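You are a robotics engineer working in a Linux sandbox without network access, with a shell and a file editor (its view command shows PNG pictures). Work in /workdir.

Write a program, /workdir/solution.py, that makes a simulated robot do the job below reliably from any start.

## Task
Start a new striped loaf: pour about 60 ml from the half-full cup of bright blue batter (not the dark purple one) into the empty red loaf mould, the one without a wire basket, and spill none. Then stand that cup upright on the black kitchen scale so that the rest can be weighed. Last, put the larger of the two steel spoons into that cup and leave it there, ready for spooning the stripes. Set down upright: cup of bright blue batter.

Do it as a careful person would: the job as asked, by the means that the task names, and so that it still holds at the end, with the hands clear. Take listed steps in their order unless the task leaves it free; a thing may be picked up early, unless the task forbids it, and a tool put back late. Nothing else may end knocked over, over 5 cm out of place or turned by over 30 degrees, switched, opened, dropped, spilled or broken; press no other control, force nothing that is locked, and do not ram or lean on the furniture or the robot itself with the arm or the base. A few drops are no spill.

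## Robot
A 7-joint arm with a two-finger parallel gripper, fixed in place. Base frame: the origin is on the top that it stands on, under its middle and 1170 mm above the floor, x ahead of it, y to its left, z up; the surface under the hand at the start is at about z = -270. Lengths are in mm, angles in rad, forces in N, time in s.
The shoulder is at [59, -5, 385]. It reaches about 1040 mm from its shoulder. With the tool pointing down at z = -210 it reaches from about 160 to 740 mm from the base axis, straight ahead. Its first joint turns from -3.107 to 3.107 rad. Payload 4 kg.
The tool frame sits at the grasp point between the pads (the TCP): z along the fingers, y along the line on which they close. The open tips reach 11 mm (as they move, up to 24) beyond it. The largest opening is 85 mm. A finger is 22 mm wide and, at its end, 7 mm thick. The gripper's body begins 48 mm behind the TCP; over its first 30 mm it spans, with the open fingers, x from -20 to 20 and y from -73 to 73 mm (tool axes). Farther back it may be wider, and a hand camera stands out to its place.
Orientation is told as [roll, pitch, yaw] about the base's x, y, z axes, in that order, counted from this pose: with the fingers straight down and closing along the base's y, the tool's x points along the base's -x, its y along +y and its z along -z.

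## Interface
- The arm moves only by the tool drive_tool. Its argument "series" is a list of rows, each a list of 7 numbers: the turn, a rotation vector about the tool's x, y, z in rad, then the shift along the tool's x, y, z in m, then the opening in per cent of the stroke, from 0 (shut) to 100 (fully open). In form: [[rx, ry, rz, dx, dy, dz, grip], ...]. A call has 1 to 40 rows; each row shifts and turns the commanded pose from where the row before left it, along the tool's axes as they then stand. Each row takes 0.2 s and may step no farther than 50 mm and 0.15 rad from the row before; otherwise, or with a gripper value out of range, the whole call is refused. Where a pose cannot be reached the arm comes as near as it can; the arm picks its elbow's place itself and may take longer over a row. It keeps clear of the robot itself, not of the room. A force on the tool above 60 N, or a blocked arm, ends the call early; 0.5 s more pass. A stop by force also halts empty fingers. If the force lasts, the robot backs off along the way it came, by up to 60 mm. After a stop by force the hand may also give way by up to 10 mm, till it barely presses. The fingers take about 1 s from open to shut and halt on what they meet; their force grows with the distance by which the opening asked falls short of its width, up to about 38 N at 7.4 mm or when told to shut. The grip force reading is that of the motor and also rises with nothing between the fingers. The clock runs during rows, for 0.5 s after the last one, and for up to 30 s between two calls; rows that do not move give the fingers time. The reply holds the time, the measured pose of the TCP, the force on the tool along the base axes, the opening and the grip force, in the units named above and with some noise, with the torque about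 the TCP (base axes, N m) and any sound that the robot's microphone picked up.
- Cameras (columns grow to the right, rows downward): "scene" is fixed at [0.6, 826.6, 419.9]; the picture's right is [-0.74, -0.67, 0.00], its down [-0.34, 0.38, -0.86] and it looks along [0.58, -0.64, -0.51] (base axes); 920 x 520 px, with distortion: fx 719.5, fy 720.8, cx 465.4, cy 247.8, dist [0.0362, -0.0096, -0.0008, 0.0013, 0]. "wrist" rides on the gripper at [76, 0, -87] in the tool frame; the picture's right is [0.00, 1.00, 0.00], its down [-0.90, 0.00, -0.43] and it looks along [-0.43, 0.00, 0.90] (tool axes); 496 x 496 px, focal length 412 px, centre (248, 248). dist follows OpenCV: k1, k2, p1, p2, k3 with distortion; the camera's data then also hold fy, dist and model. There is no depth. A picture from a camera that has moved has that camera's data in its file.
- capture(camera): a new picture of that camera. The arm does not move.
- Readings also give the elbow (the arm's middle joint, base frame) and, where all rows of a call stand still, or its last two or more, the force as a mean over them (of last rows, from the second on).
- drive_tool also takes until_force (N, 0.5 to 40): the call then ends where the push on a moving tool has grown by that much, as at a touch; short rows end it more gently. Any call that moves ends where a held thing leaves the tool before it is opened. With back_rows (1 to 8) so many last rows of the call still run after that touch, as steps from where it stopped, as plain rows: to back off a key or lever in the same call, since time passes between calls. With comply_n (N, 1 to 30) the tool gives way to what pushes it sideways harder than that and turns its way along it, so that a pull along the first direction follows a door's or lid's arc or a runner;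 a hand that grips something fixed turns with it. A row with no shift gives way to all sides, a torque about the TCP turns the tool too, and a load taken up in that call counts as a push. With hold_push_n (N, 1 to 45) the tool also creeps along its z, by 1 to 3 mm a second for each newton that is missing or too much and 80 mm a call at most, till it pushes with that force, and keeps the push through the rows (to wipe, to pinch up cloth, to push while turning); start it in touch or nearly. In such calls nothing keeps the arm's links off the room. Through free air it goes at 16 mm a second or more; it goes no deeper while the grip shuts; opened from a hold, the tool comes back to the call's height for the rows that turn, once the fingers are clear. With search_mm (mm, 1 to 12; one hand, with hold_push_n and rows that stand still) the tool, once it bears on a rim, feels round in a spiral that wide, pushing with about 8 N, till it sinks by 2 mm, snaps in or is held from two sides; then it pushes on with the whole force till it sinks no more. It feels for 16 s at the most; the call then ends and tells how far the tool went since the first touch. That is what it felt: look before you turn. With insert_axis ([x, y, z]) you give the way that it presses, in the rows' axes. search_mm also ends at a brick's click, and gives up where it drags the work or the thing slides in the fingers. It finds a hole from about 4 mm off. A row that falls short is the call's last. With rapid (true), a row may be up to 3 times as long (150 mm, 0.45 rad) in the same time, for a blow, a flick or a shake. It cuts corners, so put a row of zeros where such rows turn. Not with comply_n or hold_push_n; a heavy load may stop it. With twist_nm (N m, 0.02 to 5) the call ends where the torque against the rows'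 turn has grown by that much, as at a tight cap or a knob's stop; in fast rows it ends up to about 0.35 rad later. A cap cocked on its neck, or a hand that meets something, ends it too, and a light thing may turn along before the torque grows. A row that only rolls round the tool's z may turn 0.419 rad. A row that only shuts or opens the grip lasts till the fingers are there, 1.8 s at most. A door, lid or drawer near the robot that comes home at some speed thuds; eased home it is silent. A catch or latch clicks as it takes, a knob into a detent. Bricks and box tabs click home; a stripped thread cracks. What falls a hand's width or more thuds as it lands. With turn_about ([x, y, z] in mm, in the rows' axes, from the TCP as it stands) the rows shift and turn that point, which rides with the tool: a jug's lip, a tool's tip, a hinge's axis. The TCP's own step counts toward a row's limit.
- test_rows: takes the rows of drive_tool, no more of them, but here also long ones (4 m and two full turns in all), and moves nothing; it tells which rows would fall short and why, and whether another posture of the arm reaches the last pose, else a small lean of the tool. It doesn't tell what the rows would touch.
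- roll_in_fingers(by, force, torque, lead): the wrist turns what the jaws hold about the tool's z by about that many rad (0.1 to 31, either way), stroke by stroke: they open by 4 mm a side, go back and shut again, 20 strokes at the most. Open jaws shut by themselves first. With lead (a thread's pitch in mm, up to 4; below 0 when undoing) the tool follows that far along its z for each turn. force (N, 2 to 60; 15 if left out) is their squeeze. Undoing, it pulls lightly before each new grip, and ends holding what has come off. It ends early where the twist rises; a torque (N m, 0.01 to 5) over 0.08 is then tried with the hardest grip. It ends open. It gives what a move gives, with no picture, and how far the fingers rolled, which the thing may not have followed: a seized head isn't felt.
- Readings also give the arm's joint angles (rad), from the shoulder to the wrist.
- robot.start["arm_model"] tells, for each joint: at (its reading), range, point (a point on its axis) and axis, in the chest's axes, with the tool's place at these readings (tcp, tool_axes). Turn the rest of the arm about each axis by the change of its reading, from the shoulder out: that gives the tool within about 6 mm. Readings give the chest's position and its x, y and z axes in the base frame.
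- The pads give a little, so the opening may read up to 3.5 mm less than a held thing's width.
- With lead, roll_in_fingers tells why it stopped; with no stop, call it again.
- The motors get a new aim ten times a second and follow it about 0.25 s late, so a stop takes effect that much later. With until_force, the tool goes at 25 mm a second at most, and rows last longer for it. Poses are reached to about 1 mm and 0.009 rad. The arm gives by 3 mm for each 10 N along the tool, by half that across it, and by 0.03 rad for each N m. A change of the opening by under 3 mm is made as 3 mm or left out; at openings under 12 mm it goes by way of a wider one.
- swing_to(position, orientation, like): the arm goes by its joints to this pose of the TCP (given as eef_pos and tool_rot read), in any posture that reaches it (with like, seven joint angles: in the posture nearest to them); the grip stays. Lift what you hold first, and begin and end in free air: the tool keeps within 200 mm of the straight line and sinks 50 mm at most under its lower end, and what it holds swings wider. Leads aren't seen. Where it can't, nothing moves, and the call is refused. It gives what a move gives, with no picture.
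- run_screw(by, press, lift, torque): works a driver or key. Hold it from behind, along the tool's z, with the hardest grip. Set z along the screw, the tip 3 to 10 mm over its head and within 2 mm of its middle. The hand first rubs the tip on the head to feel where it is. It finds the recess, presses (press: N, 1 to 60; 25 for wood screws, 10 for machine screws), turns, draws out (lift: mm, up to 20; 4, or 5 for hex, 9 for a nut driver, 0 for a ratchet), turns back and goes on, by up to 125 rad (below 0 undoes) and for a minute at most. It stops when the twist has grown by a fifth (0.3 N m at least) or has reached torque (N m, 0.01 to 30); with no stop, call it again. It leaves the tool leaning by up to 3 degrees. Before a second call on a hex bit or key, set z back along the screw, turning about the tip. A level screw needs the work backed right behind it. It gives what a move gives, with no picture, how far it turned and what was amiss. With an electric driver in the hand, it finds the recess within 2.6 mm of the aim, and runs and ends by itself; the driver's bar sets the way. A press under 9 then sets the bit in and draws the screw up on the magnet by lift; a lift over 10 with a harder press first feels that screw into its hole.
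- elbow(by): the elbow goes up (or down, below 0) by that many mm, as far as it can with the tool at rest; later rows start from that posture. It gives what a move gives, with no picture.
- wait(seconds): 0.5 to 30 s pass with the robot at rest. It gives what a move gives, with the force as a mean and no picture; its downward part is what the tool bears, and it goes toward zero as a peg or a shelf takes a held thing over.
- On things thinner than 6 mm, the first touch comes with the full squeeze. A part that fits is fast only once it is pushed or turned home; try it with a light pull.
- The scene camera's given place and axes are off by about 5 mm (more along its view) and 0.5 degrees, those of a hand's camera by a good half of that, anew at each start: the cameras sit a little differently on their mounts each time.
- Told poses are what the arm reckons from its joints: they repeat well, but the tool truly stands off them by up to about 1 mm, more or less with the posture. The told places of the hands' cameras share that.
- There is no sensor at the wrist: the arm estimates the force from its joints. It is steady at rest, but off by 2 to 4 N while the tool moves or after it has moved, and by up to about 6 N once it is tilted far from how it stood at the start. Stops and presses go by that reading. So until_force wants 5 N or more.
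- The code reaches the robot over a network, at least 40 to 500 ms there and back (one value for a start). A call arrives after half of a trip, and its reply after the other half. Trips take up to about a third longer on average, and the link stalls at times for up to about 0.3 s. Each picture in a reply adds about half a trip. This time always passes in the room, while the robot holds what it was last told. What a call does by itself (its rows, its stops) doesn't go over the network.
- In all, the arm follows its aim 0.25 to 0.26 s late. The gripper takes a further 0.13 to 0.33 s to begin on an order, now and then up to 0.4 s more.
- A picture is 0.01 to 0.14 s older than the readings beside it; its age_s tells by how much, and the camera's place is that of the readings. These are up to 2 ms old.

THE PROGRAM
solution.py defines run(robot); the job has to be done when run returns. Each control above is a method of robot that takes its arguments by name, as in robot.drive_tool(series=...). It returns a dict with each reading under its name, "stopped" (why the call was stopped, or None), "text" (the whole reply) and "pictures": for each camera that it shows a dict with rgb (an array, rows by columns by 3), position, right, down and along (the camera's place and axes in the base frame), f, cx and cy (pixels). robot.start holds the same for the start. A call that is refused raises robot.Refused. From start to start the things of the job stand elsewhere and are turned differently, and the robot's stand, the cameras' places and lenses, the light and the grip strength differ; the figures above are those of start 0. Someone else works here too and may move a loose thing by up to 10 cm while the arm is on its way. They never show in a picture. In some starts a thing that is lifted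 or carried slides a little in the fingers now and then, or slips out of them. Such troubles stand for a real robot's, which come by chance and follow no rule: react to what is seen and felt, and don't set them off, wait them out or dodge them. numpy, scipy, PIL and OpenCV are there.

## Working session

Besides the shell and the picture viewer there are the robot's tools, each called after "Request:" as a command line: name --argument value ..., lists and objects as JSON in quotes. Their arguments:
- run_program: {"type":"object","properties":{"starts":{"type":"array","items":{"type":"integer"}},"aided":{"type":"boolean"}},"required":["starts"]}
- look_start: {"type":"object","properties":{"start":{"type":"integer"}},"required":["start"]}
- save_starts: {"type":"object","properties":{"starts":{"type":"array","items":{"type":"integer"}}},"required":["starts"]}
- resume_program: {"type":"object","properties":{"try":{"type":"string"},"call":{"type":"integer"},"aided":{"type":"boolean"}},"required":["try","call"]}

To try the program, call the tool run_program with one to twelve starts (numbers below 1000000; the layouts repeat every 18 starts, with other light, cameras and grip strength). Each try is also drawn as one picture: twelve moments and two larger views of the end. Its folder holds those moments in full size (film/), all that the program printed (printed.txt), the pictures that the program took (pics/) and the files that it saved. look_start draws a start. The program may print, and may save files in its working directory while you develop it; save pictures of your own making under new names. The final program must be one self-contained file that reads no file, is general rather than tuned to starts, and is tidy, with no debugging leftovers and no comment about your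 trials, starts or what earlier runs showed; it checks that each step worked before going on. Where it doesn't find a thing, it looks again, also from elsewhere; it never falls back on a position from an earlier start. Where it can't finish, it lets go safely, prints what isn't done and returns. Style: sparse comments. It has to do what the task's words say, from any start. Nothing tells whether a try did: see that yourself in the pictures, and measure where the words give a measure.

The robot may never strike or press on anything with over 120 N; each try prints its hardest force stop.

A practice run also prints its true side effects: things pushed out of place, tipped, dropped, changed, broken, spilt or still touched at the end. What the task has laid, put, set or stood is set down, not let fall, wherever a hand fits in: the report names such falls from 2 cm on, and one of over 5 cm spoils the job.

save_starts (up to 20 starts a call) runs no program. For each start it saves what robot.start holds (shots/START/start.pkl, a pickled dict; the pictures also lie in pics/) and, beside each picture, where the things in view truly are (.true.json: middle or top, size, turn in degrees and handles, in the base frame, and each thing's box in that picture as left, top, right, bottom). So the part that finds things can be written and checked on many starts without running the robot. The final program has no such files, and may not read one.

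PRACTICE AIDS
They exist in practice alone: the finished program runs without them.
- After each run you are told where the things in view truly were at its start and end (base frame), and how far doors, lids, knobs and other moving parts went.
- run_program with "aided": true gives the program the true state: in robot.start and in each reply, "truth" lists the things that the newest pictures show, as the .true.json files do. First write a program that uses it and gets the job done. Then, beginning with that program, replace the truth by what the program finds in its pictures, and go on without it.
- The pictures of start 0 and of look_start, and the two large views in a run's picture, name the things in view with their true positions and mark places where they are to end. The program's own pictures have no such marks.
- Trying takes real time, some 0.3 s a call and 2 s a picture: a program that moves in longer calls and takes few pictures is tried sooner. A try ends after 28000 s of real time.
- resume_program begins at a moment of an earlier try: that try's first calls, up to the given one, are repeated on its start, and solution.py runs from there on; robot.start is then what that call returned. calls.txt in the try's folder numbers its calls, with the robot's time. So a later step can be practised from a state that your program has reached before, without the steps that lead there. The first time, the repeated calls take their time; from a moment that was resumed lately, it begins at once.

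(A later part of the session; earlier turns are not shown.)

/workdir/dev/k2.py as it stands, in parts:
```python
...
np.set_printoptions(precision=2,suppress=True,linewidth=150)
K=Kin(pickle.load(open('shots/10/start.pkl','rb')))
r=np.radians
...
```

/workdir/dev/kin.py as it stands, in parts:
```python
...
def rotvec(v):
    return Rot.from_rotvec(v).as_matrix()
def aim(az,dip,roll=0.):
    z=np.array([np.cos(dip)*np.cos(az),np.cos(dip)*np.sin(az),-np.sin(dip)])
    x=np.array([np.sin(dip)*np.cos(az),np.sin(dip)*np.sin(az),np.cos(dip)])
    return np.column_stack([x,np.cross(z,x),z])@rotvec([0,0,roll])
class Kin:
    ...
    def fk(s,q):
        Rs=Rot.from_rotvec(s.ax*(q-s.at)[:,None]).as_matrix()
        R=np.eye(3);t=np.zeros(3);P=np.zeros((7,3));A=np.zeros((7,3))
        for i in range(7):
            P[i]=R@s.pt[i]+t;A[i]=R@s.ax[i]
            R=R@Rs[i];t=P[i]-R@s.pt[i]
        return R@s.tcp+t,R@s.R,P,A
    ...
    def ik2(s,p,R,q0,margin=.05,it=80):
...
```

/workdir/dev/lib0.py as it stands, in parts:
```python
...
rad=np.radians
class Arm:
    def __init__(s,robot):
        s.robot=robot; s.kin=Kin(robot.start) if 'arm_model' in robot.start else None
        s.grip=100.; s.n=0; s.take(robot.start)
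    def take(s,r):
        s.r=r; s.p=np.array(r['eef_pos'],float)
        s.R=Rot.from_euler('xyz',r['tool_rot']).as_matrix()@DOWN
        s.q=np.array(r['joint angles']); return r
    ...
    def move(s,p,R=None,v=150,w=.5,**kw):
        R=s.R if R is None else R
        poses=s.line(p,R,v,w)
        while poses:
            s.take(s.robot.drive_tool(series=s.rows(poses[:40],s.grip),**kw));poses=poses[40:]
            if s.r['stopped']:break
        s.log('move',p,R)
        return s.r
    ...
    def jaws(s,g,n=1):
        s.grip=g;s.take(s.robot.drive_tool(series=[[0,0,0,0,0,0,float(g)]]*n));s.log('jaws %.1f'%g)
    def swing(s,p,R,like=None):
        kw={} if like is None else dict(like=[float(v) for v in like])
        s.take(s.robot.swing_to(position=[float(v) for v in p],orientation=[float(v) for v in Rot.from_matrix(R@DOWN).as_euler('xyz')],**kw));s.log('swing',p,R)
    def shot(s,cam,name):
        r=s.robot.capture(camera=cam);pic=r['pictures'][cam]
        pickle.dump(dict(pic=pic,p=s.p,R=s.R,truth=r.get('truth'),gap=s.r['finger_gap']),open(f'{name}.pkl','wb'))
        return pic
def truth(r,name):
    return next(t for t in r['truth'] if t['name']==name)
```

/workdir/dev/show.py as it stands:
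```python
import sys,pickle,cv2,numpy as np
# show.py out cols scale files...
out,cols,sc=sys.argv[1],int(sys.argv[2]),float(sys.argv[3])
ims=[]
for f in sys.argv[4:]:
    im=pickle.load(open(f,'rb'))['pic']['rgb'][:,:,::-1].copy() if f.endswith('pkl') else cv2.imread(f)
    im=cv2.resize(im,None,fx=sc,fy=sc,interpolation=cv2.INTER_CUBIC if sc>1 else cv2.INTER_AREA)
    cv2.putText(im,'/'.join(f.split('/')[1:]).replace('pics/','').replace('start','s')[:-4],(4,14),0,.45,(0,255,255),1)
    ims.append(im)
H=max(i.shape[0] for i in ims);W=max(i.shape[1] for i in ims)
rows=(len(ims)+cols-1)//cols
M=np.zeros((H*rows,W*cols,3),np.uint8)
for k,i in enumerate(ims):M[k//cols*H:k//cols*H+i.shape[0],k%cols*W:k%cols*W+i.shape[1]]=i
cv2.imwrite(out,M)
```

View /workdir/dev/v.png

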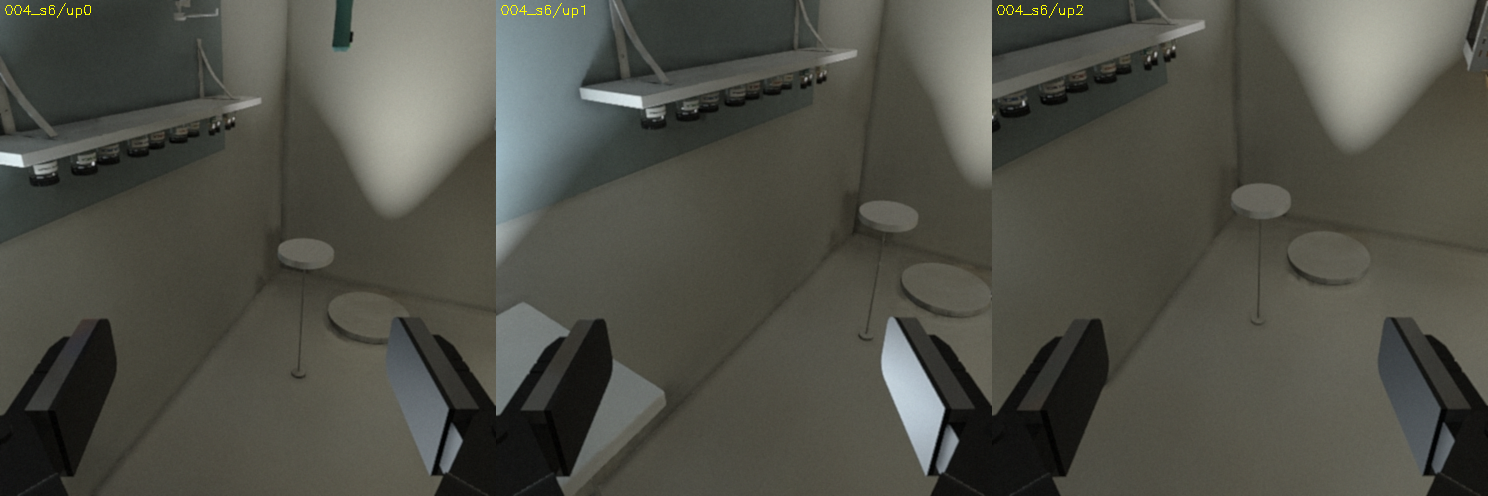

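```bash
cd /workdir; cat > dev/tri.py <<'E'
import pickle,numpy as np
np.set_printoptions(precision=1,suppress=True)
def ray(p,u,v):
    d=p['right']*(u-p['cx'])/p['f']+p['down']*(v-p['cy'])/p['f']+p['along'];return p['position'],d/np.linalg.norm(d)
def tri(obs):
    A=np.zeros((3,3));b=np.zeros(3)
    for p,u,v in obs:
        o,d=ray(p,u,v);M=np.eye(3)-np.outer(d,d);A+=M;b+=M@o
    return np.linalg.solve(A,b)
if __name__=='__main__':
    P=[pickle.load(open(f'runs/004_start6/up{k}.pkl','rb'))['pic'] for k in range(3)]
    print('lamp',tri([(P[0],306,253),(P[1],392,216),(P[2],269,201)]))
    print('shelf near corner',tri([(P[0],22,154),(P[1],145,96)]))
    print('shelf far corner',tri([(P[0],260,98),(P[1],360,50),(P[2],212,20)]))
    for uv in [(29,303),(169,392),(168,408)]:
        o,d=ray(P[1],*uv);print([o+d*t for t in (400,600,800,1000)])
    for p in P:print(p['position'])
E
python3 dev/tri.py
```

```text
lamp [1588.   191.   726.6]
shelf near corner [777.8 -90.2 233. ]
shelf far corner [1774.9  -75.1  227.8]
[array([353.4, 213.5, 305.5]), array([413.3,  56.9, 414.6]), array([473.2, -99.7, 523.7]), array([ 533. , -256.3,  632.7])]
[array([399.8, 321.6, 387.9]), array([482.9, 219. , 538.2]), array([565.9, 116.4, 688.5]), array([649. ,  13.9, 838.7])]
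[array([391.3, 327.6, 396.4]), array([470.1, 228. , 551. ]), array([548.9, 128.4, 705.5]), array([627.7,  28.8, 860. ])]
[299.6 555.6  73.5]
[233.7 526.7  87.4]
[431.9 544.3  59.6]
```

```bash
cd /workdir; cat > dev/k5.py <<'E'
import pickle,sys,json;sys.path.insert(0,'dev')
from kin import *
np.set_printoptions(precision=2,suppress=True,linewidth=150)
K=Kin(pickle.load(open('shots/6/start.pkl','rb')))
r=np.radians
q=np.array([1.79,1.71,0.75,0.64,0.52,1.88,0.99])
for p,az,dip,roll in [((200,480,200),-35,-10,180),((150,520,250),-30,-15,170),((100,560,300),-20,-15,150),((250,560,250),-25,-20,130),((350,560,200),-25,-25,110),((400,560,200),-25,-30,100),((450,560,200),-20,-40,90)]:
    R=aim(r(az),r(dip),r(roll))
    q1=K.ik2(np.array(p,float),R,q,it=200);print(p,az,dip,q1,None if q1 is None else K.fk(q1)[2][[3,5]].round().tolist())
    c=np.array(p)+R@[76,0,-87];al=R@[-.43,0,.9];ri=R[:,1];dn=np.cross(al,ri)
    print('    ',[np.round(248+412*np.array([(t-c)@ri,(t-c)@dn])/((t-c)@al)).tolist() for t in np.array([[490,215,554],[300,215,554],[300,-130,554],[490,-130,554]])])
    if q1 is not None:q=q1
E
python3 dev/k5.py
```

```text
(200, 480, 200) -35 -10 None None
     [[215.0, 308.0], [118.0, 397.0], [-25.0, 290.0], [75.0, 236.0]]
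(150, 520, 250) -30 -15 None None
     [[168.0, 219.0], [65.0, 285.0], [-94.0, 173.0], [22.0, 136.0]]
(100, 560, 300) -20 -15 None None
     [[92.0, 116.0], [-35.0, 146.0], [-258.0, -44.0], [-80.0, -26.0]]
(250, 560, 250) -25 -20 None None
     [[28.0, 68.0], [-195.0, 43.0], [-385.0, -323.0], [-105.0, -183.0]]
(350, 560, 200) -25 -25 None None
     [[-43.0, -55.0], [-415.0, -227.0], [-558.0, -908.0], [-109.0, -437.0]]
(400, 560, 200) -25 -30 None None
     [[-35.0, -161.0], [-506.0, -507.0], [-575.0, -1506.0], [-34.0, -631.0]]
(450, 560, 200) -20 -40 None None
     [[4.0, -318.0], [-603.0, -934.0], [-828.0, -3481.0], [78.0, -1048.0]]
```

```bash
cd /workdir; cat > dev/k5.py <<'E'
import pickle,sys,json;sys.path.insert(0,'dev')
from kin import *
np.set_printoptions(precision=2,suppress=True,linewidth=150)
K=Kin(pickle.load(open('shots/6/start.pkl','rb')))
rng=np.random.default_rng(0)
T=np.array([[500,230,554],[250,230,554],[250,-130,554],[500,-130,554]])
q0=np.array([1.79,1.71,0.75,0.64,0.52,1.88,0.99])
res=[]
for i in range(150000):
    q=np.clip(q0+rng.normal(size=7)*[.3,.3,.6,.5,.6,.2,.6],K.lo+.1,K.hi-.1)
    p,R,P,A=K.fk(q)
    if min(p[1],P[3,1],P[5,1])<330 or min(p[2],P[5,2])<50:continue
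    c=p+R@[76,0,-87];al=R@[-.43,0,.9];ri=R[:,1];dn=np.cross(al,ri)
    z=(T-c)@al
    if z.min()<100:continue
    uv=412*np.c_[(T-c)@ri,(T-c)@dn]/z[:,None]
    res.append((np.abs(uv+[0,40]).max(),q,p,c,P[[3,5]]))
res.sort(key=lambda x:x[0])
for x in res[:8]:print(round(x[0]),x[1],x[2].round(),x[3].round(),x[4].round().ravel())
E
python3 dev/k5.py
```

```text
114 [2.21 1.8  1.12 1.09 0.4  1.94 0.2 ] [168. 405. 279.] [164. 489. 199.] [-175.  334.  283.  -43.  572.  125.]
121 [2.09 1.4  1.06 1.12 0.55 1.94 0.26] [204. 413. 413.] [197. 510. 351.] [-140.  365.  450.   -7.  624.  332.]
127 [2.12 1.88 1.33 1.05 0.22 1.94 0.28] [209. 391. 274.] [216. 480. 201.] [-138.  346.  251.   20.  592.  134.]
127 [ 2.12  1.84  2.18  0.93 -0.    1.94  0.02] [128. 449. 477.] [107. 562. 476.] [-139.  352.  268.  -74.  648.  353.]
129 [2.09 1.76 1.31 1.   0.43 1.94 0.31] [204. 438. 348.] [209. 526. 274.] [-134.  363.  299.   10.  622.  192.]
132 [2.21 1.66 1.43 1.02 0.19 1.94 0.27] [158. 428. 357.] [147. 534. 310.] [-182.  342.  341.  -66.  629.  284.]
136 [2.05 1.68 1.31 0.95 0.37 1.94 0.44] [221. 442. 355.] [218. 532. 283.] [-123.  376.  333.   15.  643.  241.]
136 [2.22 1.5  1.11 1.14 0.35 1.92 0.42] [160. 404. 347.] [141. 495. 278.] [-185.  341.  408.  -67.  605.  286.]
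```

```bash
cd /workdir; cat > dev/e2.py <<'E'
def run(robot):
    a=Arm(robot)
    k=0
    for p,az,dip,look in [((300,560,120),0,60,0),((350,560,150),-10,30,0),((380,520,150),-25,0,0),((300,480,170),-35,-5,0)]:
        a.move(p,aim(rad(az),rad(dip),np.pi))
    for q in ([2.05,1.88,1.0,0.95,0.4,1.92,0.3],[2.12,1.88,1.33,1.05,0.22,1.94,0.28],[2.05,1.68,1.31,0.95,0.37,1.94,0.44]):
        p,R,_,_=a.kin.fk(np.array(q))
        a.swing(p,R,q)
        if a.r['stopped']:break
        a.shot('wrist',f'up{k}');k+=1
E
cat dev/kin.py dev/lib0.py dev/e2.py > solution.py
```

```text
(no output)
```

Request:
run_program --starts '[6]' --aided true

```text
start 6: the program crashed; ended at 10 s after 5 calls; force stops 0; side effects: none; picture: runs/005_start6/film.png
truly, at the start (base frame, mm): cup of blue batter middle [469.0, 373.0, -220.0], turned 88.0 degrees; empty loaf mould middle [750.0, 370.0, -222.0], turned 180.0 degrees; kitchen scale pan top [420.0, 182.0, -251.0], turned 180.0 degrees; spoon middle [586.0, 508.0, -261.0], turned 160.0 degrees; empty mixing cup middle [175.0, 280.0, -220.0], turned 180.0 degrees; soap trimming middle [-31.0, 447.0, -266.0], turned -155.0 degrees
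truly, at the end (base frame, mm): cup of blue batter middle [469.0, 373.0, -220.0], turned 88.0 degrees; empty loaf mould middle [750.0, 370.0, -222.0], turned 180.0 degrees; kitchen scale pan top [420.0, 182.0, -251.0], turned 180.0 degrees; spoon middle [586.0, 508.0, -261.0], turned 160.0 degrees
move 2.3 [300.2 560.1 120.2] err [0.2 0.1 0.2] [-0.004  0.004  0.001] q [1.57 1.   0.28 1.4  0.42 0.73 1.41] F [-0.7, 2.5, -2.1] [-0.21, -0.07, -0.04] gap 85.3 0.2 None []
move 5.0 [350.2 559.9 150.2] err [ 0.2 -0.1  0.2] [ 0.003 -0.004 -0.002] q [1.8  1.27 0.6  1.2  0.56 1.01 1.04] F [0.8, 2.8, -3.3] [-0.14, -0.02, -0.03] gap 85.3 0.1 None []
move 7.8 [379.5 519.4 149.3] err [-0.5 -0.6 -0.7] [-0.002 -0.     0.005] q [1.74 1.69 0.78 0.72 0.57 1.58 0.98] F [0.1, 4.2, -2.5] [0.02, 0.31, -0.26] gap 85.3 0.0 None []
move 9.7 [300.1 480.7 169.8] err [ 0.1  0.7 -0.2] [ 0.005 -0.002 -0.002] q [1.79 1.72 0.75 0.63 0.52 1.89 0.99] F [-0.3, 4.9, -1.4] [0.06, 0.5, -0.18] gap 85.3 0.1 None []
Traceback (most recent call last):
  File "solution.py", line 100, in run
    a.swing(p,R,q)
    ~~~~~~~^^^^^^^
  File "solution.py", line 86, in swing
    s.take(s.robot.swing_to(position=[float(v) for v in p],orientation=[float(v) for v in Rot.from_matrix(R@DOWN).as_euler('xyz')],**kw));s.log('swing',p,R)
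           ~~~~~~~~~~~~~~~~^^^^^^^^^^^^^^^^^^^^^^^^^^^^^^^^^^^^^^^^^^^^^^^^^^^^^^^^^^^^^^^^^^^^^^^^^^^^^^^^^^^^^^^^^^^^^^^^^^^^^^^^^^^^^
Refused: it found no way there; nothing moved
```

```bash
cd /workdir; python3 dev/show.py dev/v.png 3 1 runs/005*/up*.pkl
```

```text
Traceback (most recent call last):
  File "/workdir/dev/show.py", line 6, in <module>
    im=pickle.load(open(f,'rb'))['pic']['rgb'][:,:,::-1].copy() if f.endswith('pkl') else cv2.imread(f)
                   ~~~~^^^^^^^^
FileNotFoundError: [Errno 2] No such file or directory: 'runs/005*/up*.pkl'
```

View /workdir/dev/v.png

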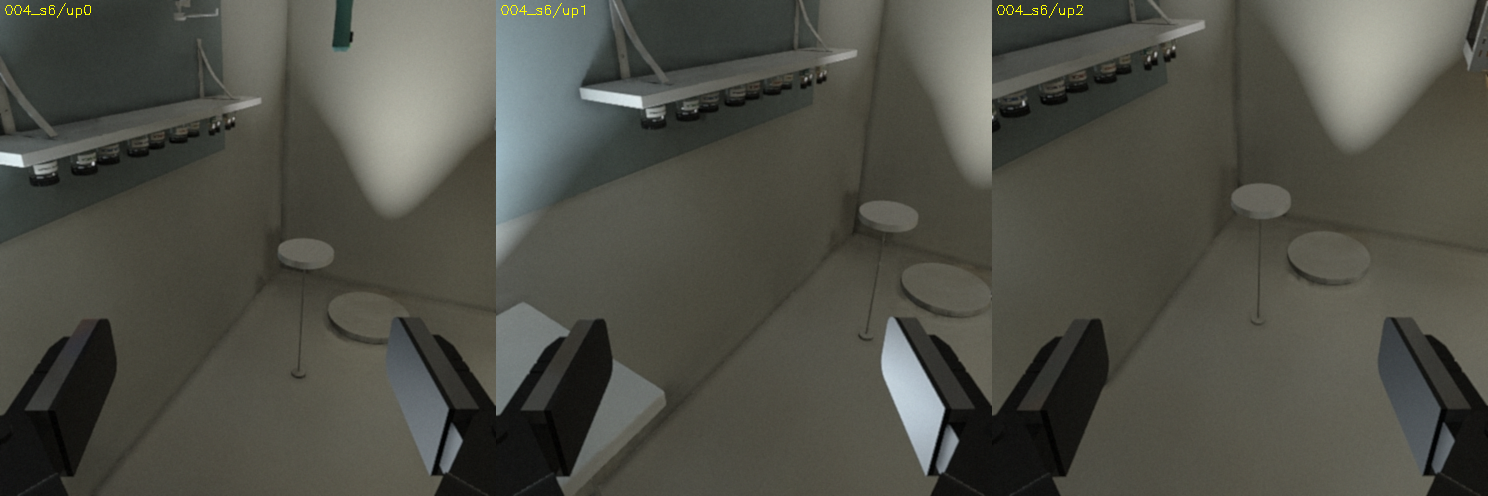

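```bash
cd /workdir; cat > dev/e2.py <<'E'
def run(robot):
    a=Arm(robot)
    k=0
    for p,az,dip,look in [((300,560,120),0,60,0),((350,560,150),-10,30,0),((380,520,150),-25,0,0),((300,480,170),-35,-5,0)]:
        a.move(p,aim(rad(az),rad(dip),np.pi))
    for q in ([2.05,1.88,1.0,0.95,0.4,1.82,0.3],[2.12,1.88,1.33,1.05,0.22,1.84,0.28],[2.05,1.68,1.31,0.95,0.37,1.84,0.44]):
        p,R,_,_=a.kin.fk(np.array(q))
        a.move(p,R)
        a.shot('wrist',f'up{k}');k+=1
E
cat dev/kin.py dev/lib0.py dev/e2.py > solution.py
```

```text
(no output)
```

Request:
run_program --starts '[6]' --aided true

```text
start 6: the program ran to its end; ended at 20 s after 10 calls; force stops 0; side effects: none; picture: runs/006_start6/film.png
truly, at the start (base frame, mm): cup of blue batter middle [469.0, 373.0, -220.0], turned 88.0 degrees; empty loaf mould middle [750.0, 370.0, -222.0], turned 180.0 degrees; kitchen scale pan top [420.0, 182.0, -251.0], turned 180.0 degrees; spoon middle [586.0, 508.0, -261.0], turned 160.0 degrees; empty mixing cup middle [175.0, 280.0, -220.0], turned 180.0 degrees; soap trimming middle [-31.0, 447.0, -266.0], turned -155.0 degrees
truly, at the end (base frame, mm): cup of blue batter middle [469.0, 373.0, -220.0], turned 88.0 degrees; empty loaf mould middle [750.0, 370.0, -222.0], turned 180.0 degrees; kitchen scale pan top [420.0, 182.0, -251.0], turned 180.0 degrees; spoon middle [586.0, 508.0, -261.0], turned 160.0 degrees
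move 2.3 [300.1 560.3 120.5] err [0.1 0.3 0.5] [ 0.002  0.004 -0.004] q [1.57 1.   0.29 1.4  0.42 0.72 1.4 ] F [-1.0, 1.9, -2.4] [-0.12, -0.18, 0.04] gap 85.3 0.2 None []
move 5.0 [349.5 560.4 150. ] err [-0.5  0.4  0. ] [-0.002 -0.002  0.003] q [1.81 1.27 0.6  1.2  0.55 1.01 1.06] F [0.1, 3.2, -2.6] [-0.15, -0.02, -0.07] gap 85.3 0.1 None []
move 7.8 [380.5 519.1 149.1] err [ 0.5 -0.9 -0.9] [-0.001 -0.004 -0.001] q [1.73 1.7  0.76 0.71 0.59 1.59 0.97] F [0.4, 4.5, -2.3] [0.02, 0.35, -0.32] gap 85.3 0.0 None []
move 9.7 [299.6 480.2 171. ] err [-0.4  0.2  1. ] [0.    0.006 0.007] q [1.8  1.71 0.76 0.66 0.51 1.87 0.99] F [-0.2, 5.2, -1.4] [0.07, 0.54, -0.28] gap 85.3 0.1 None []
move 13.4 [252.7 424.1 183.7] err [ 0.019  0.843 -0.185] [-0.003 -0.002 -0.002] q [1.88 1.75 0.54 0.93 0.79 1.98 0.06] F [0.9, 4.1, -1.3] [0.37, 0.67, -0.05] gap 85.3 0.0 None []
move 15.8 [236.1 413.8 247.4] err [  4.515   3.6   -20.663] [-0.052  0.047 -0.005] q [ 1.89  1.64  0.58  1.    0.76  2.05 -0.12] F [1.2, 4.7, -1.3] [0.36, 0.63, -0.09] gap 85.3 0.0 None []
move 18.6 [241.5 463.6 350.7] err [-0.386  0.076  0.531] [ 0.    -0.002  0.005] q [1.89 1.46 0.65 0.94 0.87 2.05 0.11] F [-0.2, 4.7, -0.5] [0.22, 0.68, -0.06] gap 85.3 0.0 None []
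```

```bash
cd /workdir; python3 dev/show.py dev/v.png 3 1 runs/006*/up*.pkl
```

```text
(no output)
```

View /workdir/dev/v.png

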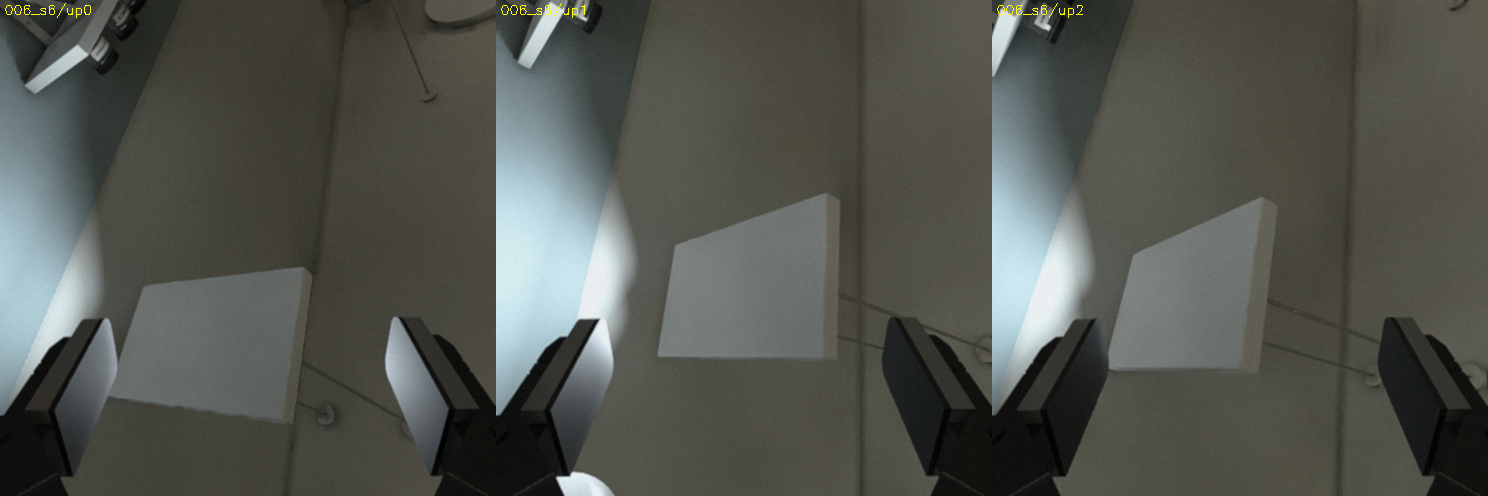

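```bash
cd /workdir; cat > dev/t2.py <<'E'
import sys;sys.path.insert(0,'dev')
from tri import *
P=[pickle.load(open(f'runs/006_start6/up{k}.pkl','rb'))['pic'] for k in range(3)]
for pts in ([(303,267),(330,194),(270,197)],[(144,286),(180,245),(141,255)],[(110,396),(162,356),(117,369)],[(281,420),(328,358),(247,370)],[(312,275),(343,201),(285,207)]):
    print(tri([(P[k],*pts[k]) for k in range(3)]))
E
python3 dev/t2.py
```

```text
[498.7 185.2 579.5]
[ 494.6 -184.2  578.6]
[ 278.7 -203.   595.1]
[277.7 190.1 577.4]
[497.9 186.1 607.6]
```

```bash
cd /workdir
python3 dev/show.py dev/v.png 1 2 runs/002*/side2.pkl
```

```text
(no output)
```

View /workdir/dev/v.png

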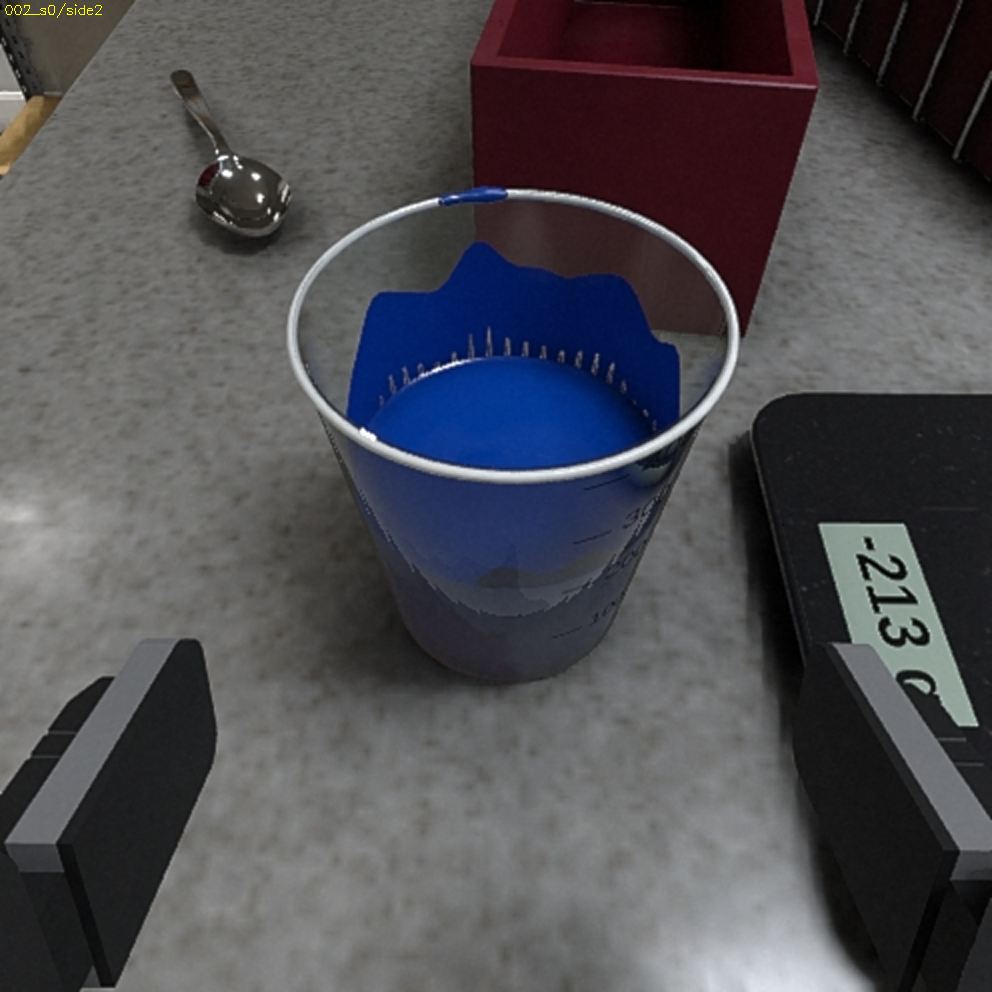

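```bash
cd /workdir; cat > dev/t3.py <<'E'
import sys;sys.path.insert(0,'dev')
from tri import *
p=pickle.load(open('runs/002_start0/side2.pkl','rb'))['pic']
def on(u,v,z):
    o,d=ray(p,u/2-.25,v/2-.25);return o+d*(z-o[2])/d[2]
print(p['position'])
for uv in [(293,335),(734,335),(530,193),(510,477)]:print('rim',on(*uv,-171))
for uv in [(510,682),(430,655),(590,655)]:
    x=on(*uv,-270);print('bot',x,np.hypot(*(x[:2]-[441,386])))
for z in (-225,-220,-215,-210):
    print(z,[round(np.hypot(*(on(*uv,z)[:2]-[441,386])),1) for uv in [(510,357),(420,375),(620,395),(510,615)]])
E
python3 dev/t3.py
cat > dev/e3.py <<'E'
def run(robot):
    a=Arm(robot)
    cup=np.array(truth(robot.start,'cup of blue batter')['centre'])
    p=np.array([450,400,50.]);R=aim(rad(0),rad(45))
    q=a.kin.ik2(p,R,[1,1.3,0,1.6,-1,-.8,.3]);print(q)
    a.swing(p,R,q)
    a.shot('wrist','survey')
    R=aim(0,rad(22));g=np.array([cup[0]-5,cup[1],-214.])
    a.move(g-R[:,2]*90+[0,0,100],R)
    a.move(g-R[:,2]*90,R);a.shot('wrist','side1')
    a.move(g,R,v=60,until_force=6);a.shot('wrist','in0');a.shot('scene','in0s')
    for gap in (80,77,74,71):
        a.jaws(gap/.85,3)
        print(a.r['text'] if gap==74 else '')
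    a.shot('wrist','in1')
E
cat dev/kin.py dev/lib0.py dev/e3.py > solution.py
```

```text
[303.9 384.7 -64.4]
rim [ 432.9  426.8 -171. ]
rim [ 433.5  338.8 -171. ]
rim [ 485.8  378.6 -171. ]
rim [ 395.8  383.5 -171. ]
bot [ 407.4  382.4 -270. ] 33.836122111913696
bot [ 415.4  404.7 -270. ] 31.73977240489857
bot [ 415.8  360.1 -270. ] 36.14607989616959
-225 [np.float64(47.8), np.float64(45.8), np.float64(46.6), np.float64(39.9)]
-220 [np.float64(42.1), np.float64(40.7), np.float64(42.4), np.float64(42.9)]
-215 [np.float64(36.4), np.float64(35.7), np.float64(38.5), np.float64(45.9)]
-210 [np.float64(30.6), np.float64(31.0), np.float64(34.9), np.float64(49.0)]
```

Request:
run_program --starts '[6]' --aided true

```text
start 6: the program ran to its end; ended at 26 s after 13 calls; force stops 0; side effects: cup blue is still touched; picture: runs/007_start6/film.png
truly, at the start (base frame, mm): cup of blue batter middle [469.0, 373.0, -220.0], turned 88.0 degrees; empty loaf mould middle [750.0, 370.0, -222.0], turned 180.0 degrees; kitchen scale pan top [420.0, 182.0, -251.0], turned 180.0 degrees; spoon middle [586.0, 508.0, -261.0], turned 160.0 degrees; empty mixing cup middle [175.0, 280.0, -220.0], turned 180.0 degrees; soap trimming middle [-31.0, 447.0, -266.0], turned -155.0 degrees
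truly, at the end (base frame, mm): cup of blue batter middle [469.0, 373.0, -220.0], turned 88.0 degrees; empty loaf mould middle [750.0, 370.0, -222.0], turned 180.0 degrees; kitchen scale pan top [420.0, 182.0, -251.0], turned 180.0 degrees; spoon middle [586.0, 508.0, -261.0], turned 160.0 degrees; kitchen scale middle [420.0, 200.0, -260.0], turned 180.0 degrees; swirl stick middle [275.0, 220.0, -267.0], turned -89.0 degrees; empty mixing cup middle [175.0, 280.0, -220.0], turned 180.0 degrees; teaspoon middle [485.0, 79.0, -263.0], turned -99.0 degrees; bottle of patchouli oil middle [390.0, 20.0, -213.0], turned 170.0 degrees; lid middle [390.0, 20.0, -161.0], turned 170.0 degrees; wire basket middle [752.0, 135.0, -213.0], turned -169.0 degrees; rainbow soap loaf middle [750.0, 134.0, -218.0]; loaf mould middle [750.0, 135.0, -217.0], turned -169.0 degrees
truly, parts that move: kitchen scale tare button slides from 0 (shut) to 2 (open) mm: -0 at the start, -0 to -0 on the way, -0 at the end; microwave door turns from 0 (shut) to 100 (open) degrees: 0 at the start, 0 to 0 on the way, 0 at the end; top right drawer unit drawer slides from 0 (shut) to 475 (open) mm: 0 at the start, 0 to 0 on the way, 0 at the end
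[ 1.084  1.103 -0.116  1.849 -1.334 -0.819  0.299]
swing 5.5 [450.2 400.4  50.3] err [0.2 0.4 0.3] [ 0.001 -0.002  0.005] q [ 1.1   1.1  -0.1   1.85 -1.33 -0.8   0.29] F [-1.2, 3.8, -1.7] [-0.19, -0.01, -0.22] gap 85.3 0.2 None []
move 8.9 [379.3 372.8 -81. ] err [-1.253 -0.2   -0.715] [-0.006 -0.001 -0.006] q [ 1.44  1.66 -0.05  1.61 -1.4  -1.25 -0.13] F [0.8, 2.8, -2.1] [0.11, 0.13, -0.12] gap 85.3 0.1 None []
move 10.9 [ 381.3  372.8 -179.9] err [ 0.747 -0.2    0.385] [ 0.003 -0.001  0.001] q [ 1.45  1.9  -0.04  1.32 -1.41 -1.24 -0.08] F [-0.2, 3.4, -2.8] [0.02, 0.1, -0.06] gap 85.3 0.1 None []
move 16.4 [ 464.   372.7 -214.3] err [ 0.  -0.3 -0.3] [ 0.003 -0.    -0.001] q [ 1.31  1.98  0.06  1.15 -1.33 -1.13 -0.  ] F [0.7, 2.3, -3.9] [0.11, -0.05, 0.1] gap 85.3 0.0 None []
jaws 94.1 19.5 [ 463.7  373.3 -214.4]  q [ 1.31  1.98  0.06  1.15 -1.33 -1.12 -0.  ] F [0.0, 2.9, -2.7] [0.04, 0.04, -0.1] gap 80.4 0.5 None []

jaws 90.6 21.1 [ 463.6  373.3 -214.2]  q [ 1.31  1.98  0.06  1.15 -1.33 -1.13 -0.  ] F [-0.3, 3.1, -2.2] [0.04, 0.03, -0.09] gap 79.2 3.7 None []

jaws 87.1 22.8 [ 463.5  373.4 -214.1]  q [ 1.31  1.98  0.06  1.15 -1.33 -1.13 -0.  ] F [-0.6, 3.3, -2.4] [0.0, -0.04, -0.09] gap 78.4 8.4 None []
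clock: 22.8
eef_pos: [463.5, 373.4, -214.1]
tool_rot: [-0.007, 1.182, 3.136]
wrist_force: [-0.6, 3.3, -2.4]
mean force: [-0.36, 3.27, -2.13]
moment: [0.0, -0.04, -0.09]
finger_gap: 78.4
grasp_force: 8.4
joint angles: [1.307, 1.977, 0.059, 1.15, -1.328, -1.126, -0.005]
elbow: [166.0, 371.1, 218.0]
joints allow a turn about the tool's z of: [3.491, -2.967]
chest position: [-0.0, 0.1, 384.9]
chest axes: [[1.0, 0.0, 0.0], [0.0, 1.0, 0.0], [0.0, 0.0, 1.0]]
jaws 83.5 25.0 [ 463.3  373.4 -213.9]  q [ 1.31  1.98  0.06  1.15 -1.33 -1.13 -0.  ] F [-0.2, 3.6, -2.5] [0.01, -0.04, -0.09] gap 77.6 13.6 None []
```

```bash
cd /workdir; d=$(ls -d runs/007*); python3 dev/show.py dev/v.png 3 1 $d/survey.pkl $d/in0.pkl $d/in1.pkl;  python3 dev/show.py dev/v2.png 1 1 $d/in0s.pkl; python3 -c "
import cv2,numpy as np
a=cv2.imread('dev/v.png');b=cv2.imread('dev/v2.png');M=np.zeros((1016,1488,3),np.uint8);M[:496]=a;M[496:,:920]=b;cv2.imwrite('dev/v.png',M)"; cat $d/calls.txt; head -c 1500 $d/printed.txt
```

```text
1 5.5 s swing_to
2 6.0 s capture
3 8.9 s drive_tool
4 10.9 s drive_tool
5 11.4 s capture
6 16.4 s drive_tool
7 16.8 s capture
8 17.4 s capture
9 19.5 s drive_tool
10 21.1 s drive_tool
11 22.8 s drive_tool
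12 25.0 s drive_tool
13 25.4 s capture
[ 1.084  1.103 -0.116  1.849 -1.334 -0.819  0.299]
swing 5.5 [450.2 400.4  50.3] err [0.2 0.4 0.3] [ 0.001 -0.002  0.005] q [ 1.1   1.1  -0.1   1.85 -1.33 -0.8   0.29] F [-1.2, 3.8, -1.7] [-0.19, -0.01, -0.22] gap 85.3 0.2 None []
move 8.9 [379.3 372.8 -81. ] err [-1.253 -0.2   -0.715] [-0.006 -0.001 -0.006] q [ 1.44  1.66 -0.05  1.61 -1.4  -1.25 -0.13] F [0.8, 2.8, -2.1] [0.11, 0.13, -0.12] gap 85.3 0.1 None []
move 10.9 [ 381.3  372.8 -179.9] err [ 0.747 -0.2    0.385] [ 0.003 -0.001  0.001] q [ 1.45  1.9  -0.04  1.32 -1.41 -1.24 -0.08] F [-0.2, 3.4, -2.8] [0.02, 0.1, -0.06] gap 85.3 0.1 None []
move 16.4 [ 464.   372.7 -214.3] err [ 0.  -0.3 -0.3] [ 0.003 -0.    -0.001] q [ 1.31  1.98  0.06  1.15 -1.33 -1.13 -0.  ] F [0.7, 2.3, -3.9] [0.11, -0.05, 0.1] gap 85.3 0.0 None []
jaws 94.1 19.5 [ 463.7  373.3 -214.4]  q [ 1.31  1.98  0.06  1.15 -1.33 -1.12 -0.  ] F [0.0, 2.9, -2.7] [0.04, 0.04, -0.1] gap 80.4 0.5 None []

jaws 90.6 21.1 [ 463.6  373.3 -214.2]  q [ 1.31  1.98  0.06  1.15 -1.33 -1.13 -0.  ] F [-0.3, 3.1, -2.2] [0.04, 0.03, -0.09] gap 79.2 3.7 None []

jaws 87.1 22.8 [ 463.5  373.4 -214.1]  q [ 1.31  1.98  0.06  1.15 -1.33 -1.13 -0.  ] F [-0.6, 3.3, -2.4] [0.0, -0.04, -0.09] gap 78.4 8.4 None []
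clock: 22.8
eef_pos: [463.5, 373.4, -214.1]
tool_rot: [-0.007, 1.182, 3.136]
wrist_force: [-0.6, 3.3, -2.4]
mean force: [-0.36, 3.27, -2.13]
moment: [0.0, -0.04, -0.09]
finger_gap: 78.4
grasp_force: 8.4
joint angles: [1.307, 1.977, 0.059, 1.15, -1.328, -1.126, -0.005]
elbow:
```

View /workdir/dev/v.png

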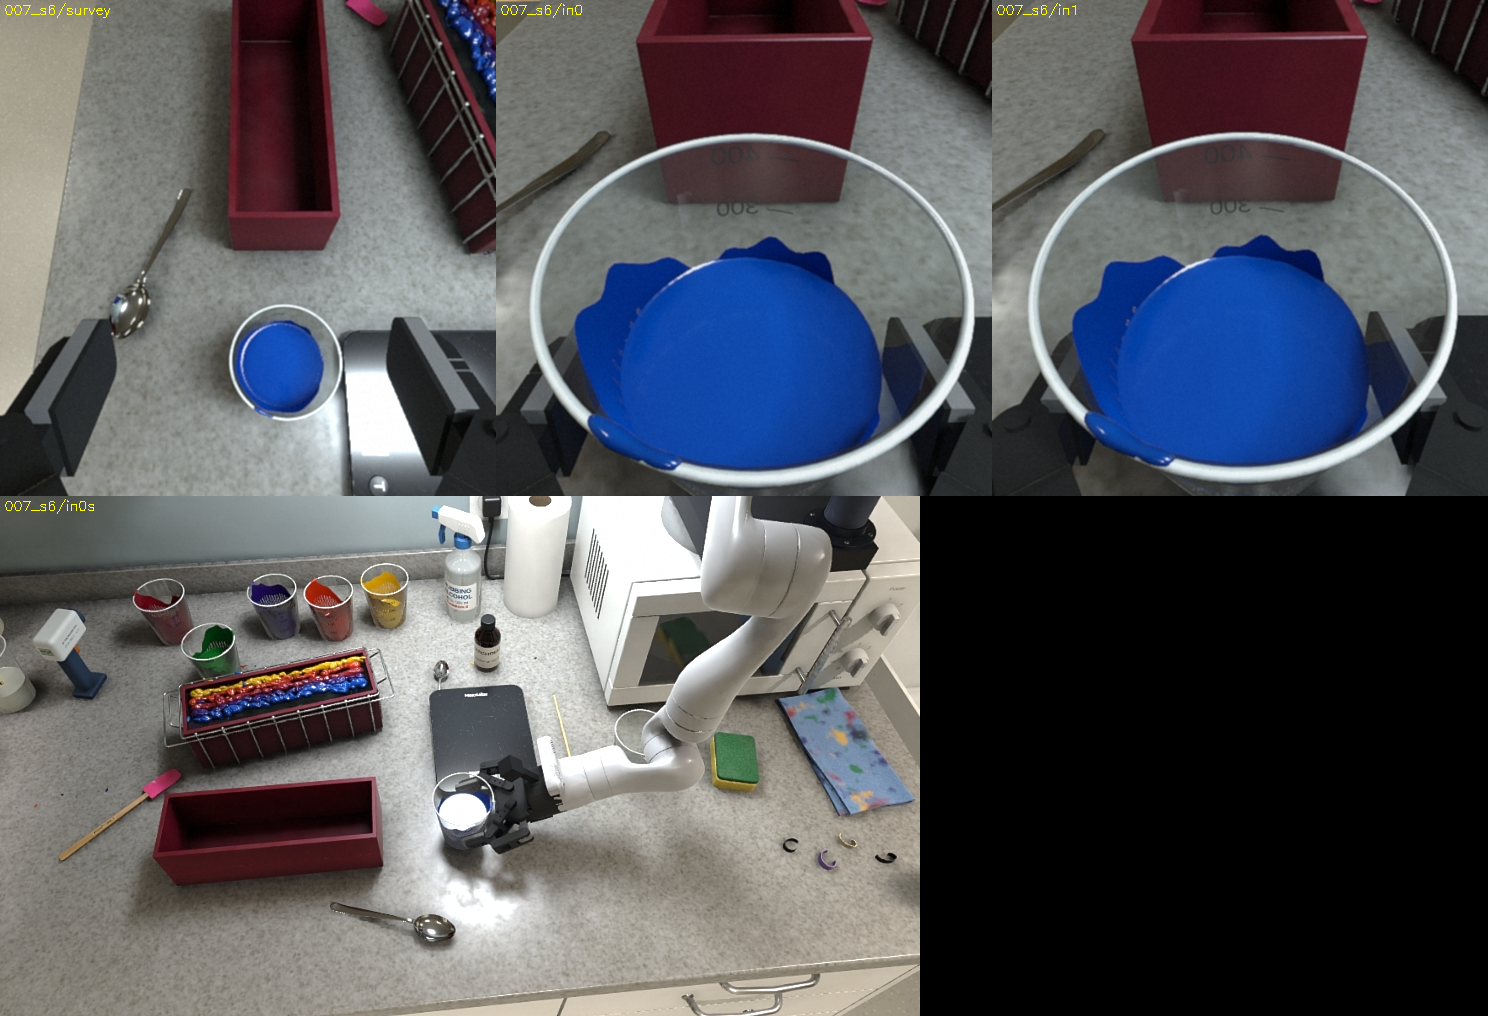

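```bash
cd /workdir; python3 - <<'E'
import pickle
d=pickle.load(open('shots/10/start.pkl','rb'))
open('dev/model.py','w').write('MODEL='+repr({k:d[k] for k in ('arm_model','chest axes','chest position')})+'\n')
E
sed -i "s/s.kin=Kin(robot.start) if 'arm_model' in robot.start else None/s.kin=Kin(MODEL)/" dev/lib0.py
cat > dev/e4.py <<'E'
def weigh(a,name):
    R=aim(rad(-55),rad(22));c=np.array([420,182,-195.])-5*np.array([np.cos(rad(-55)),np.sin(rad(-55)),0])
    a.move(c+[0,0,60],R,v=100,w=.4);a.move(c+[0,0,.5],R,v=40)
    a.jaws(100,3);a.robot.wait(seconds=1.5);a.shot('scene',name+'s');a.shot('wrist',name)
    return c,R
def run(robot):
    a=Arm(robot);a.grip=71/.85
    R0=aim(0,rad(22))
    a.move(a.p+[0,0,120],R0,v=80);a.shot('wrist','lift')
    c,R=weigh(a,'w0')
    a.jaws(71/.85,3)
    a.move(c+[0,0,130],R,v=80)
    lip=np.array([5+44,0,44.]);L=np.array([680,370,-100.])
    a.move(L-lip+[0,0,50],R0,v=100,w=.4);a.shot('wrist','p0')
    for t in (30,40,46,50,54,58):
        T=rotvec([0,rad(t),0])
        a.move(L-T@lip+[0,0,max(0,50-t)],T@R0,v=50,w=.15);a.take(robot.wait(seconds=2));a.shot('wrist',f'p{t}')
    a.shot('scene','p58s')
    a.take(robot.wait(seconds=5));a.shot('wrist',f'p58b')
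    a.move(L-lip+[0,0,50],R0,v=60,w=.3);a.take(robot.wait(seconds=1));a.shot('wrist','back')
    a.move([500,330,-70],R0)
    weigh(a,'w1')
E
cat dev/model.py dev/kin.py dev/lib0.py dev/e4.py > solution.py
```

```text
(no output)
```

Request:
resume_program --try "007_start6" --call 13 --aided true

```text
start 6: the program ran to its end; ended at 126 s after 43 calls; force stops 0; side effects: none; picture: runs/008_start6/film.png
truly, at the start (base frame, mm): cup of blue batter middle [469.0, 373.0, -220.0], turned 88.0 degrees; empty loaf mould middle [750.0, 370.0, -222.0], turned 180.0 degrees; kitchen scale pan top [420.0, 182.0, -251.0], turned 180.0 degrees; spoon middle [586.0, 508.0, -261.0], turned 160.0 degrees; empty mixing cup middle [175.0, 280.0, -220.0], turned 180.0 degrees; soap trimming middle [-31.0, 447.0, -266.0], turned -155.0 degrees
truly, at the end (base frame, mm): cup of blue batter middle [422.0, 181.0, -201.0], turned 23.0 degrees; empty loaf mould middle [750.0, 370.0, -222.0], turned 180.0 degrees; spoon middle [586.0, 508.0, -261.0], turned 160.0 degrees; kitchen scale middle [420.0, 200.0, -260.0], turned 180.0 degrees; kitchen scale tare button middle [365.0, 286.0, -251.0], slid to -0.0 (shut 0.0, open 2.0); teaspoon middle [485.0, 79.0, -263.0], turned -100.0 degrees; swirl stick middle [275.0, 220.0, -267.0], turned -89.0 degrees; bottle of patchouli oil middle [390.0, 20.0, -213.0], turned 170.0 degrees; lid middle [390.0, 20.0, -161.0], turned 170.0 degrees; empty mixing cup middle [175.0, 280.0, -220.0], turned 180.0 degrees; alcohol spray middle [428.0, -135.0, -158.0], turned 150.0 degrees; wire basket middle [752.0, 135.0, -213.0], turned -169.0 degrees; rainbow soap loaf middle [750.0, 134.0, -218.0]; loaf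 mould middle [750.0, 135.0, -217.0], turned -169.0 degrees; cup of yellow batter middle [570.0, -125.0, -220.0], turned -175.0 degrees; alcohol spray trigger middle [454.0, -150.0, -90.0], turned to -0.0 degrees (shut 0.0, open 20.0)
truly, parts that move: kitchen scale tare button slides from 0 (shut) to 2 (open) mm: -0 at the start, -0 to -0 on the way, -0 at the end; microwave door turns from 0 (shut) to 100 (open) degrees: 0 at the start, 0 to 0 on the way, 0 at the end; top right drawer unit drawer slides from 0 (shut) to 475 (open) mm: 0 at the start, 0 to 0 on the way, 0 at the end; alcohol spray trigger turns from 0 (shut) to 20 (open) degrees: -0 at the start, -0 to -0 on the way, -0 at the end
  186.3 -194.1]  q [ 1.06  1.96 -0.15  0.95 -1.98 -1.4   0.15] F [0.4, 3.6, -0.4] [-0.46, 0.24, 0.0] gap 78.0 13.0 None []
move 49.4 [417.4 186.3 -65.1] err [ 0.268  0.204 -0.1  ] [-0.001  0.001  0.001] q [ 1.03  1.64 -0.17  1.38 -1.98 -1.39  0.05] F [0.6, 3.6, -3.1] [-0.19, 0.33, -0.09] gap 78.0 13.3 None []
move 54.8 [631.9 369.6 -94.7] err [ 0.9 -0.4 -0.7] [-0.     0.002  0.002] q [ 1.03  1.7   0.19  1.3  -1.09 -0.96  0.04] F [0.9, 2.0, -5.7] [0.01, 0.02, -0.07] gap 77.6 13.2 None []
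move 61.8 [614.6 369.8 -93.5] err [-0.965 -0.2    0.105] [ 0.    -0.002  0.002] q [ 0.88  1.42  0.14  1.4  -1.25 -0.38  0.43] F [0.8, 1.6, -3.6] [-0.02, 0.16, -0.07] gap 77.6 13.4 None []
move 68.2 [614.5 369.2 -92.4] err [ 0.319 -0.8   -0.191] [ 0.004 -0.001 -0.001] q [ 0.73  1.38 -0.01  1.31 -1.76 -0.33  1.11] F [1.3, 2.2, -4.0] [-0.21, 0.06, -0.03] gap 77.6 13.0 None []
move 74.0 [614.5 370.4 -90.7] err [0.189 0.4   0.617] [-0.004  0.004 -0.001] q [ 0.58  1.4  -0.25  1.22 -1.94 -0.48  1.48] F [0.1, 1.7, -3.0] [-0.16, -0.05, 0.03] gap 77.6 12.7 None []
move 79.3 [614.8 369.3 -91.1] err [ 0.003 -0.7   -0.354] [-0.    -0.002 -0.002] q [ 0.51  1.42 -0.35  1.16 -2.02 -0.56  1.65] F [0.7, 0.9, -3.2] [-0.06, 0.02, 0.05] gap 77.6 13.0 None []
move 84.8 [616.2 370.2 -86.1] err [0.598 0.2   0.121] [-0.     0.003  0.   ] q [ 0.45  1.45 -0.46  1.08 -2.1  -0.67  1.83] F [0.4, 1.5, -2.6] [-0.11, -0.05, 0.0] gap 77.6 12.4 None []
move 90.1 [616.1 370.2 -81.4] err [-0.62   0.2    0.362] [ 0.004 -0.005  0.001] q [ 0.42  1.47 -0.54  1.01 -2.16 -0.75  1.94] F [0.2, 1.6, -3.2] [-0.16, -0.04, 0.0] gap 77.6 12.9 None []
move 107.4 [630.7 371.  -94.2] err [-0.3  1.  -0.2] [-0.006  0.005  0.001] q [ 1.1   1.71  0.29  1.3  -1.16 -0.87  0.  ] F [0.5, 2.6, -5.0] [0.17, -0.05, -0.07] gap 77.6 12.4 None []
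move 112.3 [500.3 330.5 -69.1] err [0.3 0.5 0.9] [ 0.003 -0.    -0.004] q [ 1.3   1.65  0.2   1.68 -1.18 -1.06 -0.27] F [0.8, 0.6, -5.5] [0.16, -0.02, 0.21] gap 77.6 13.1 None []
move 116.8 [ 417.6  185.  -135.5] err [ 0.468 -1.096 -0.5  ] [-0.     0.003  0.008] q [ 1.08  1.8  -0.09  1.18 -2.04 -1.33  0.11] F [-0.3, 4.1, -3.0] [-0.26, 0.3, -0.02] gap 76.0 12.1 None []
move 120.2 [ 417.6  186.9 -193.4] err [0.468 0.804 1.1  ] [-0.002 -0.009 -0.002] q [ 1.09  1.96 -0.1   0.94 -2.05 -1.38  0.17] F [0.6, 3.5, -0.7] [-0.21, 0.35, 0.03] gap 76.0 12.1 None []
jaws 100.0 122.1 [ 417.1  186.4 -193.9]  q [ 1.09  1.96 -0.1   0.95 -2.05 -1.37  0.17] F [0.3, 3.2, -0.8] [-0.25, 0.29, 0.03] gap 85.3 0.1 None []
```

```bash
cd /workdir; d=$(ls -d runs/008*); python3 dev/show.py dev/v.png 4 .8 $d/{lift,w0,p0,p30,p40,p46,p50,p54,p58,p58b,back,w1}.pkl;  python3 dev/show.py dev/v2.png 2 .9 $d/{w0s,p58s,w1s}.pkl
```

```text
(no output)
```

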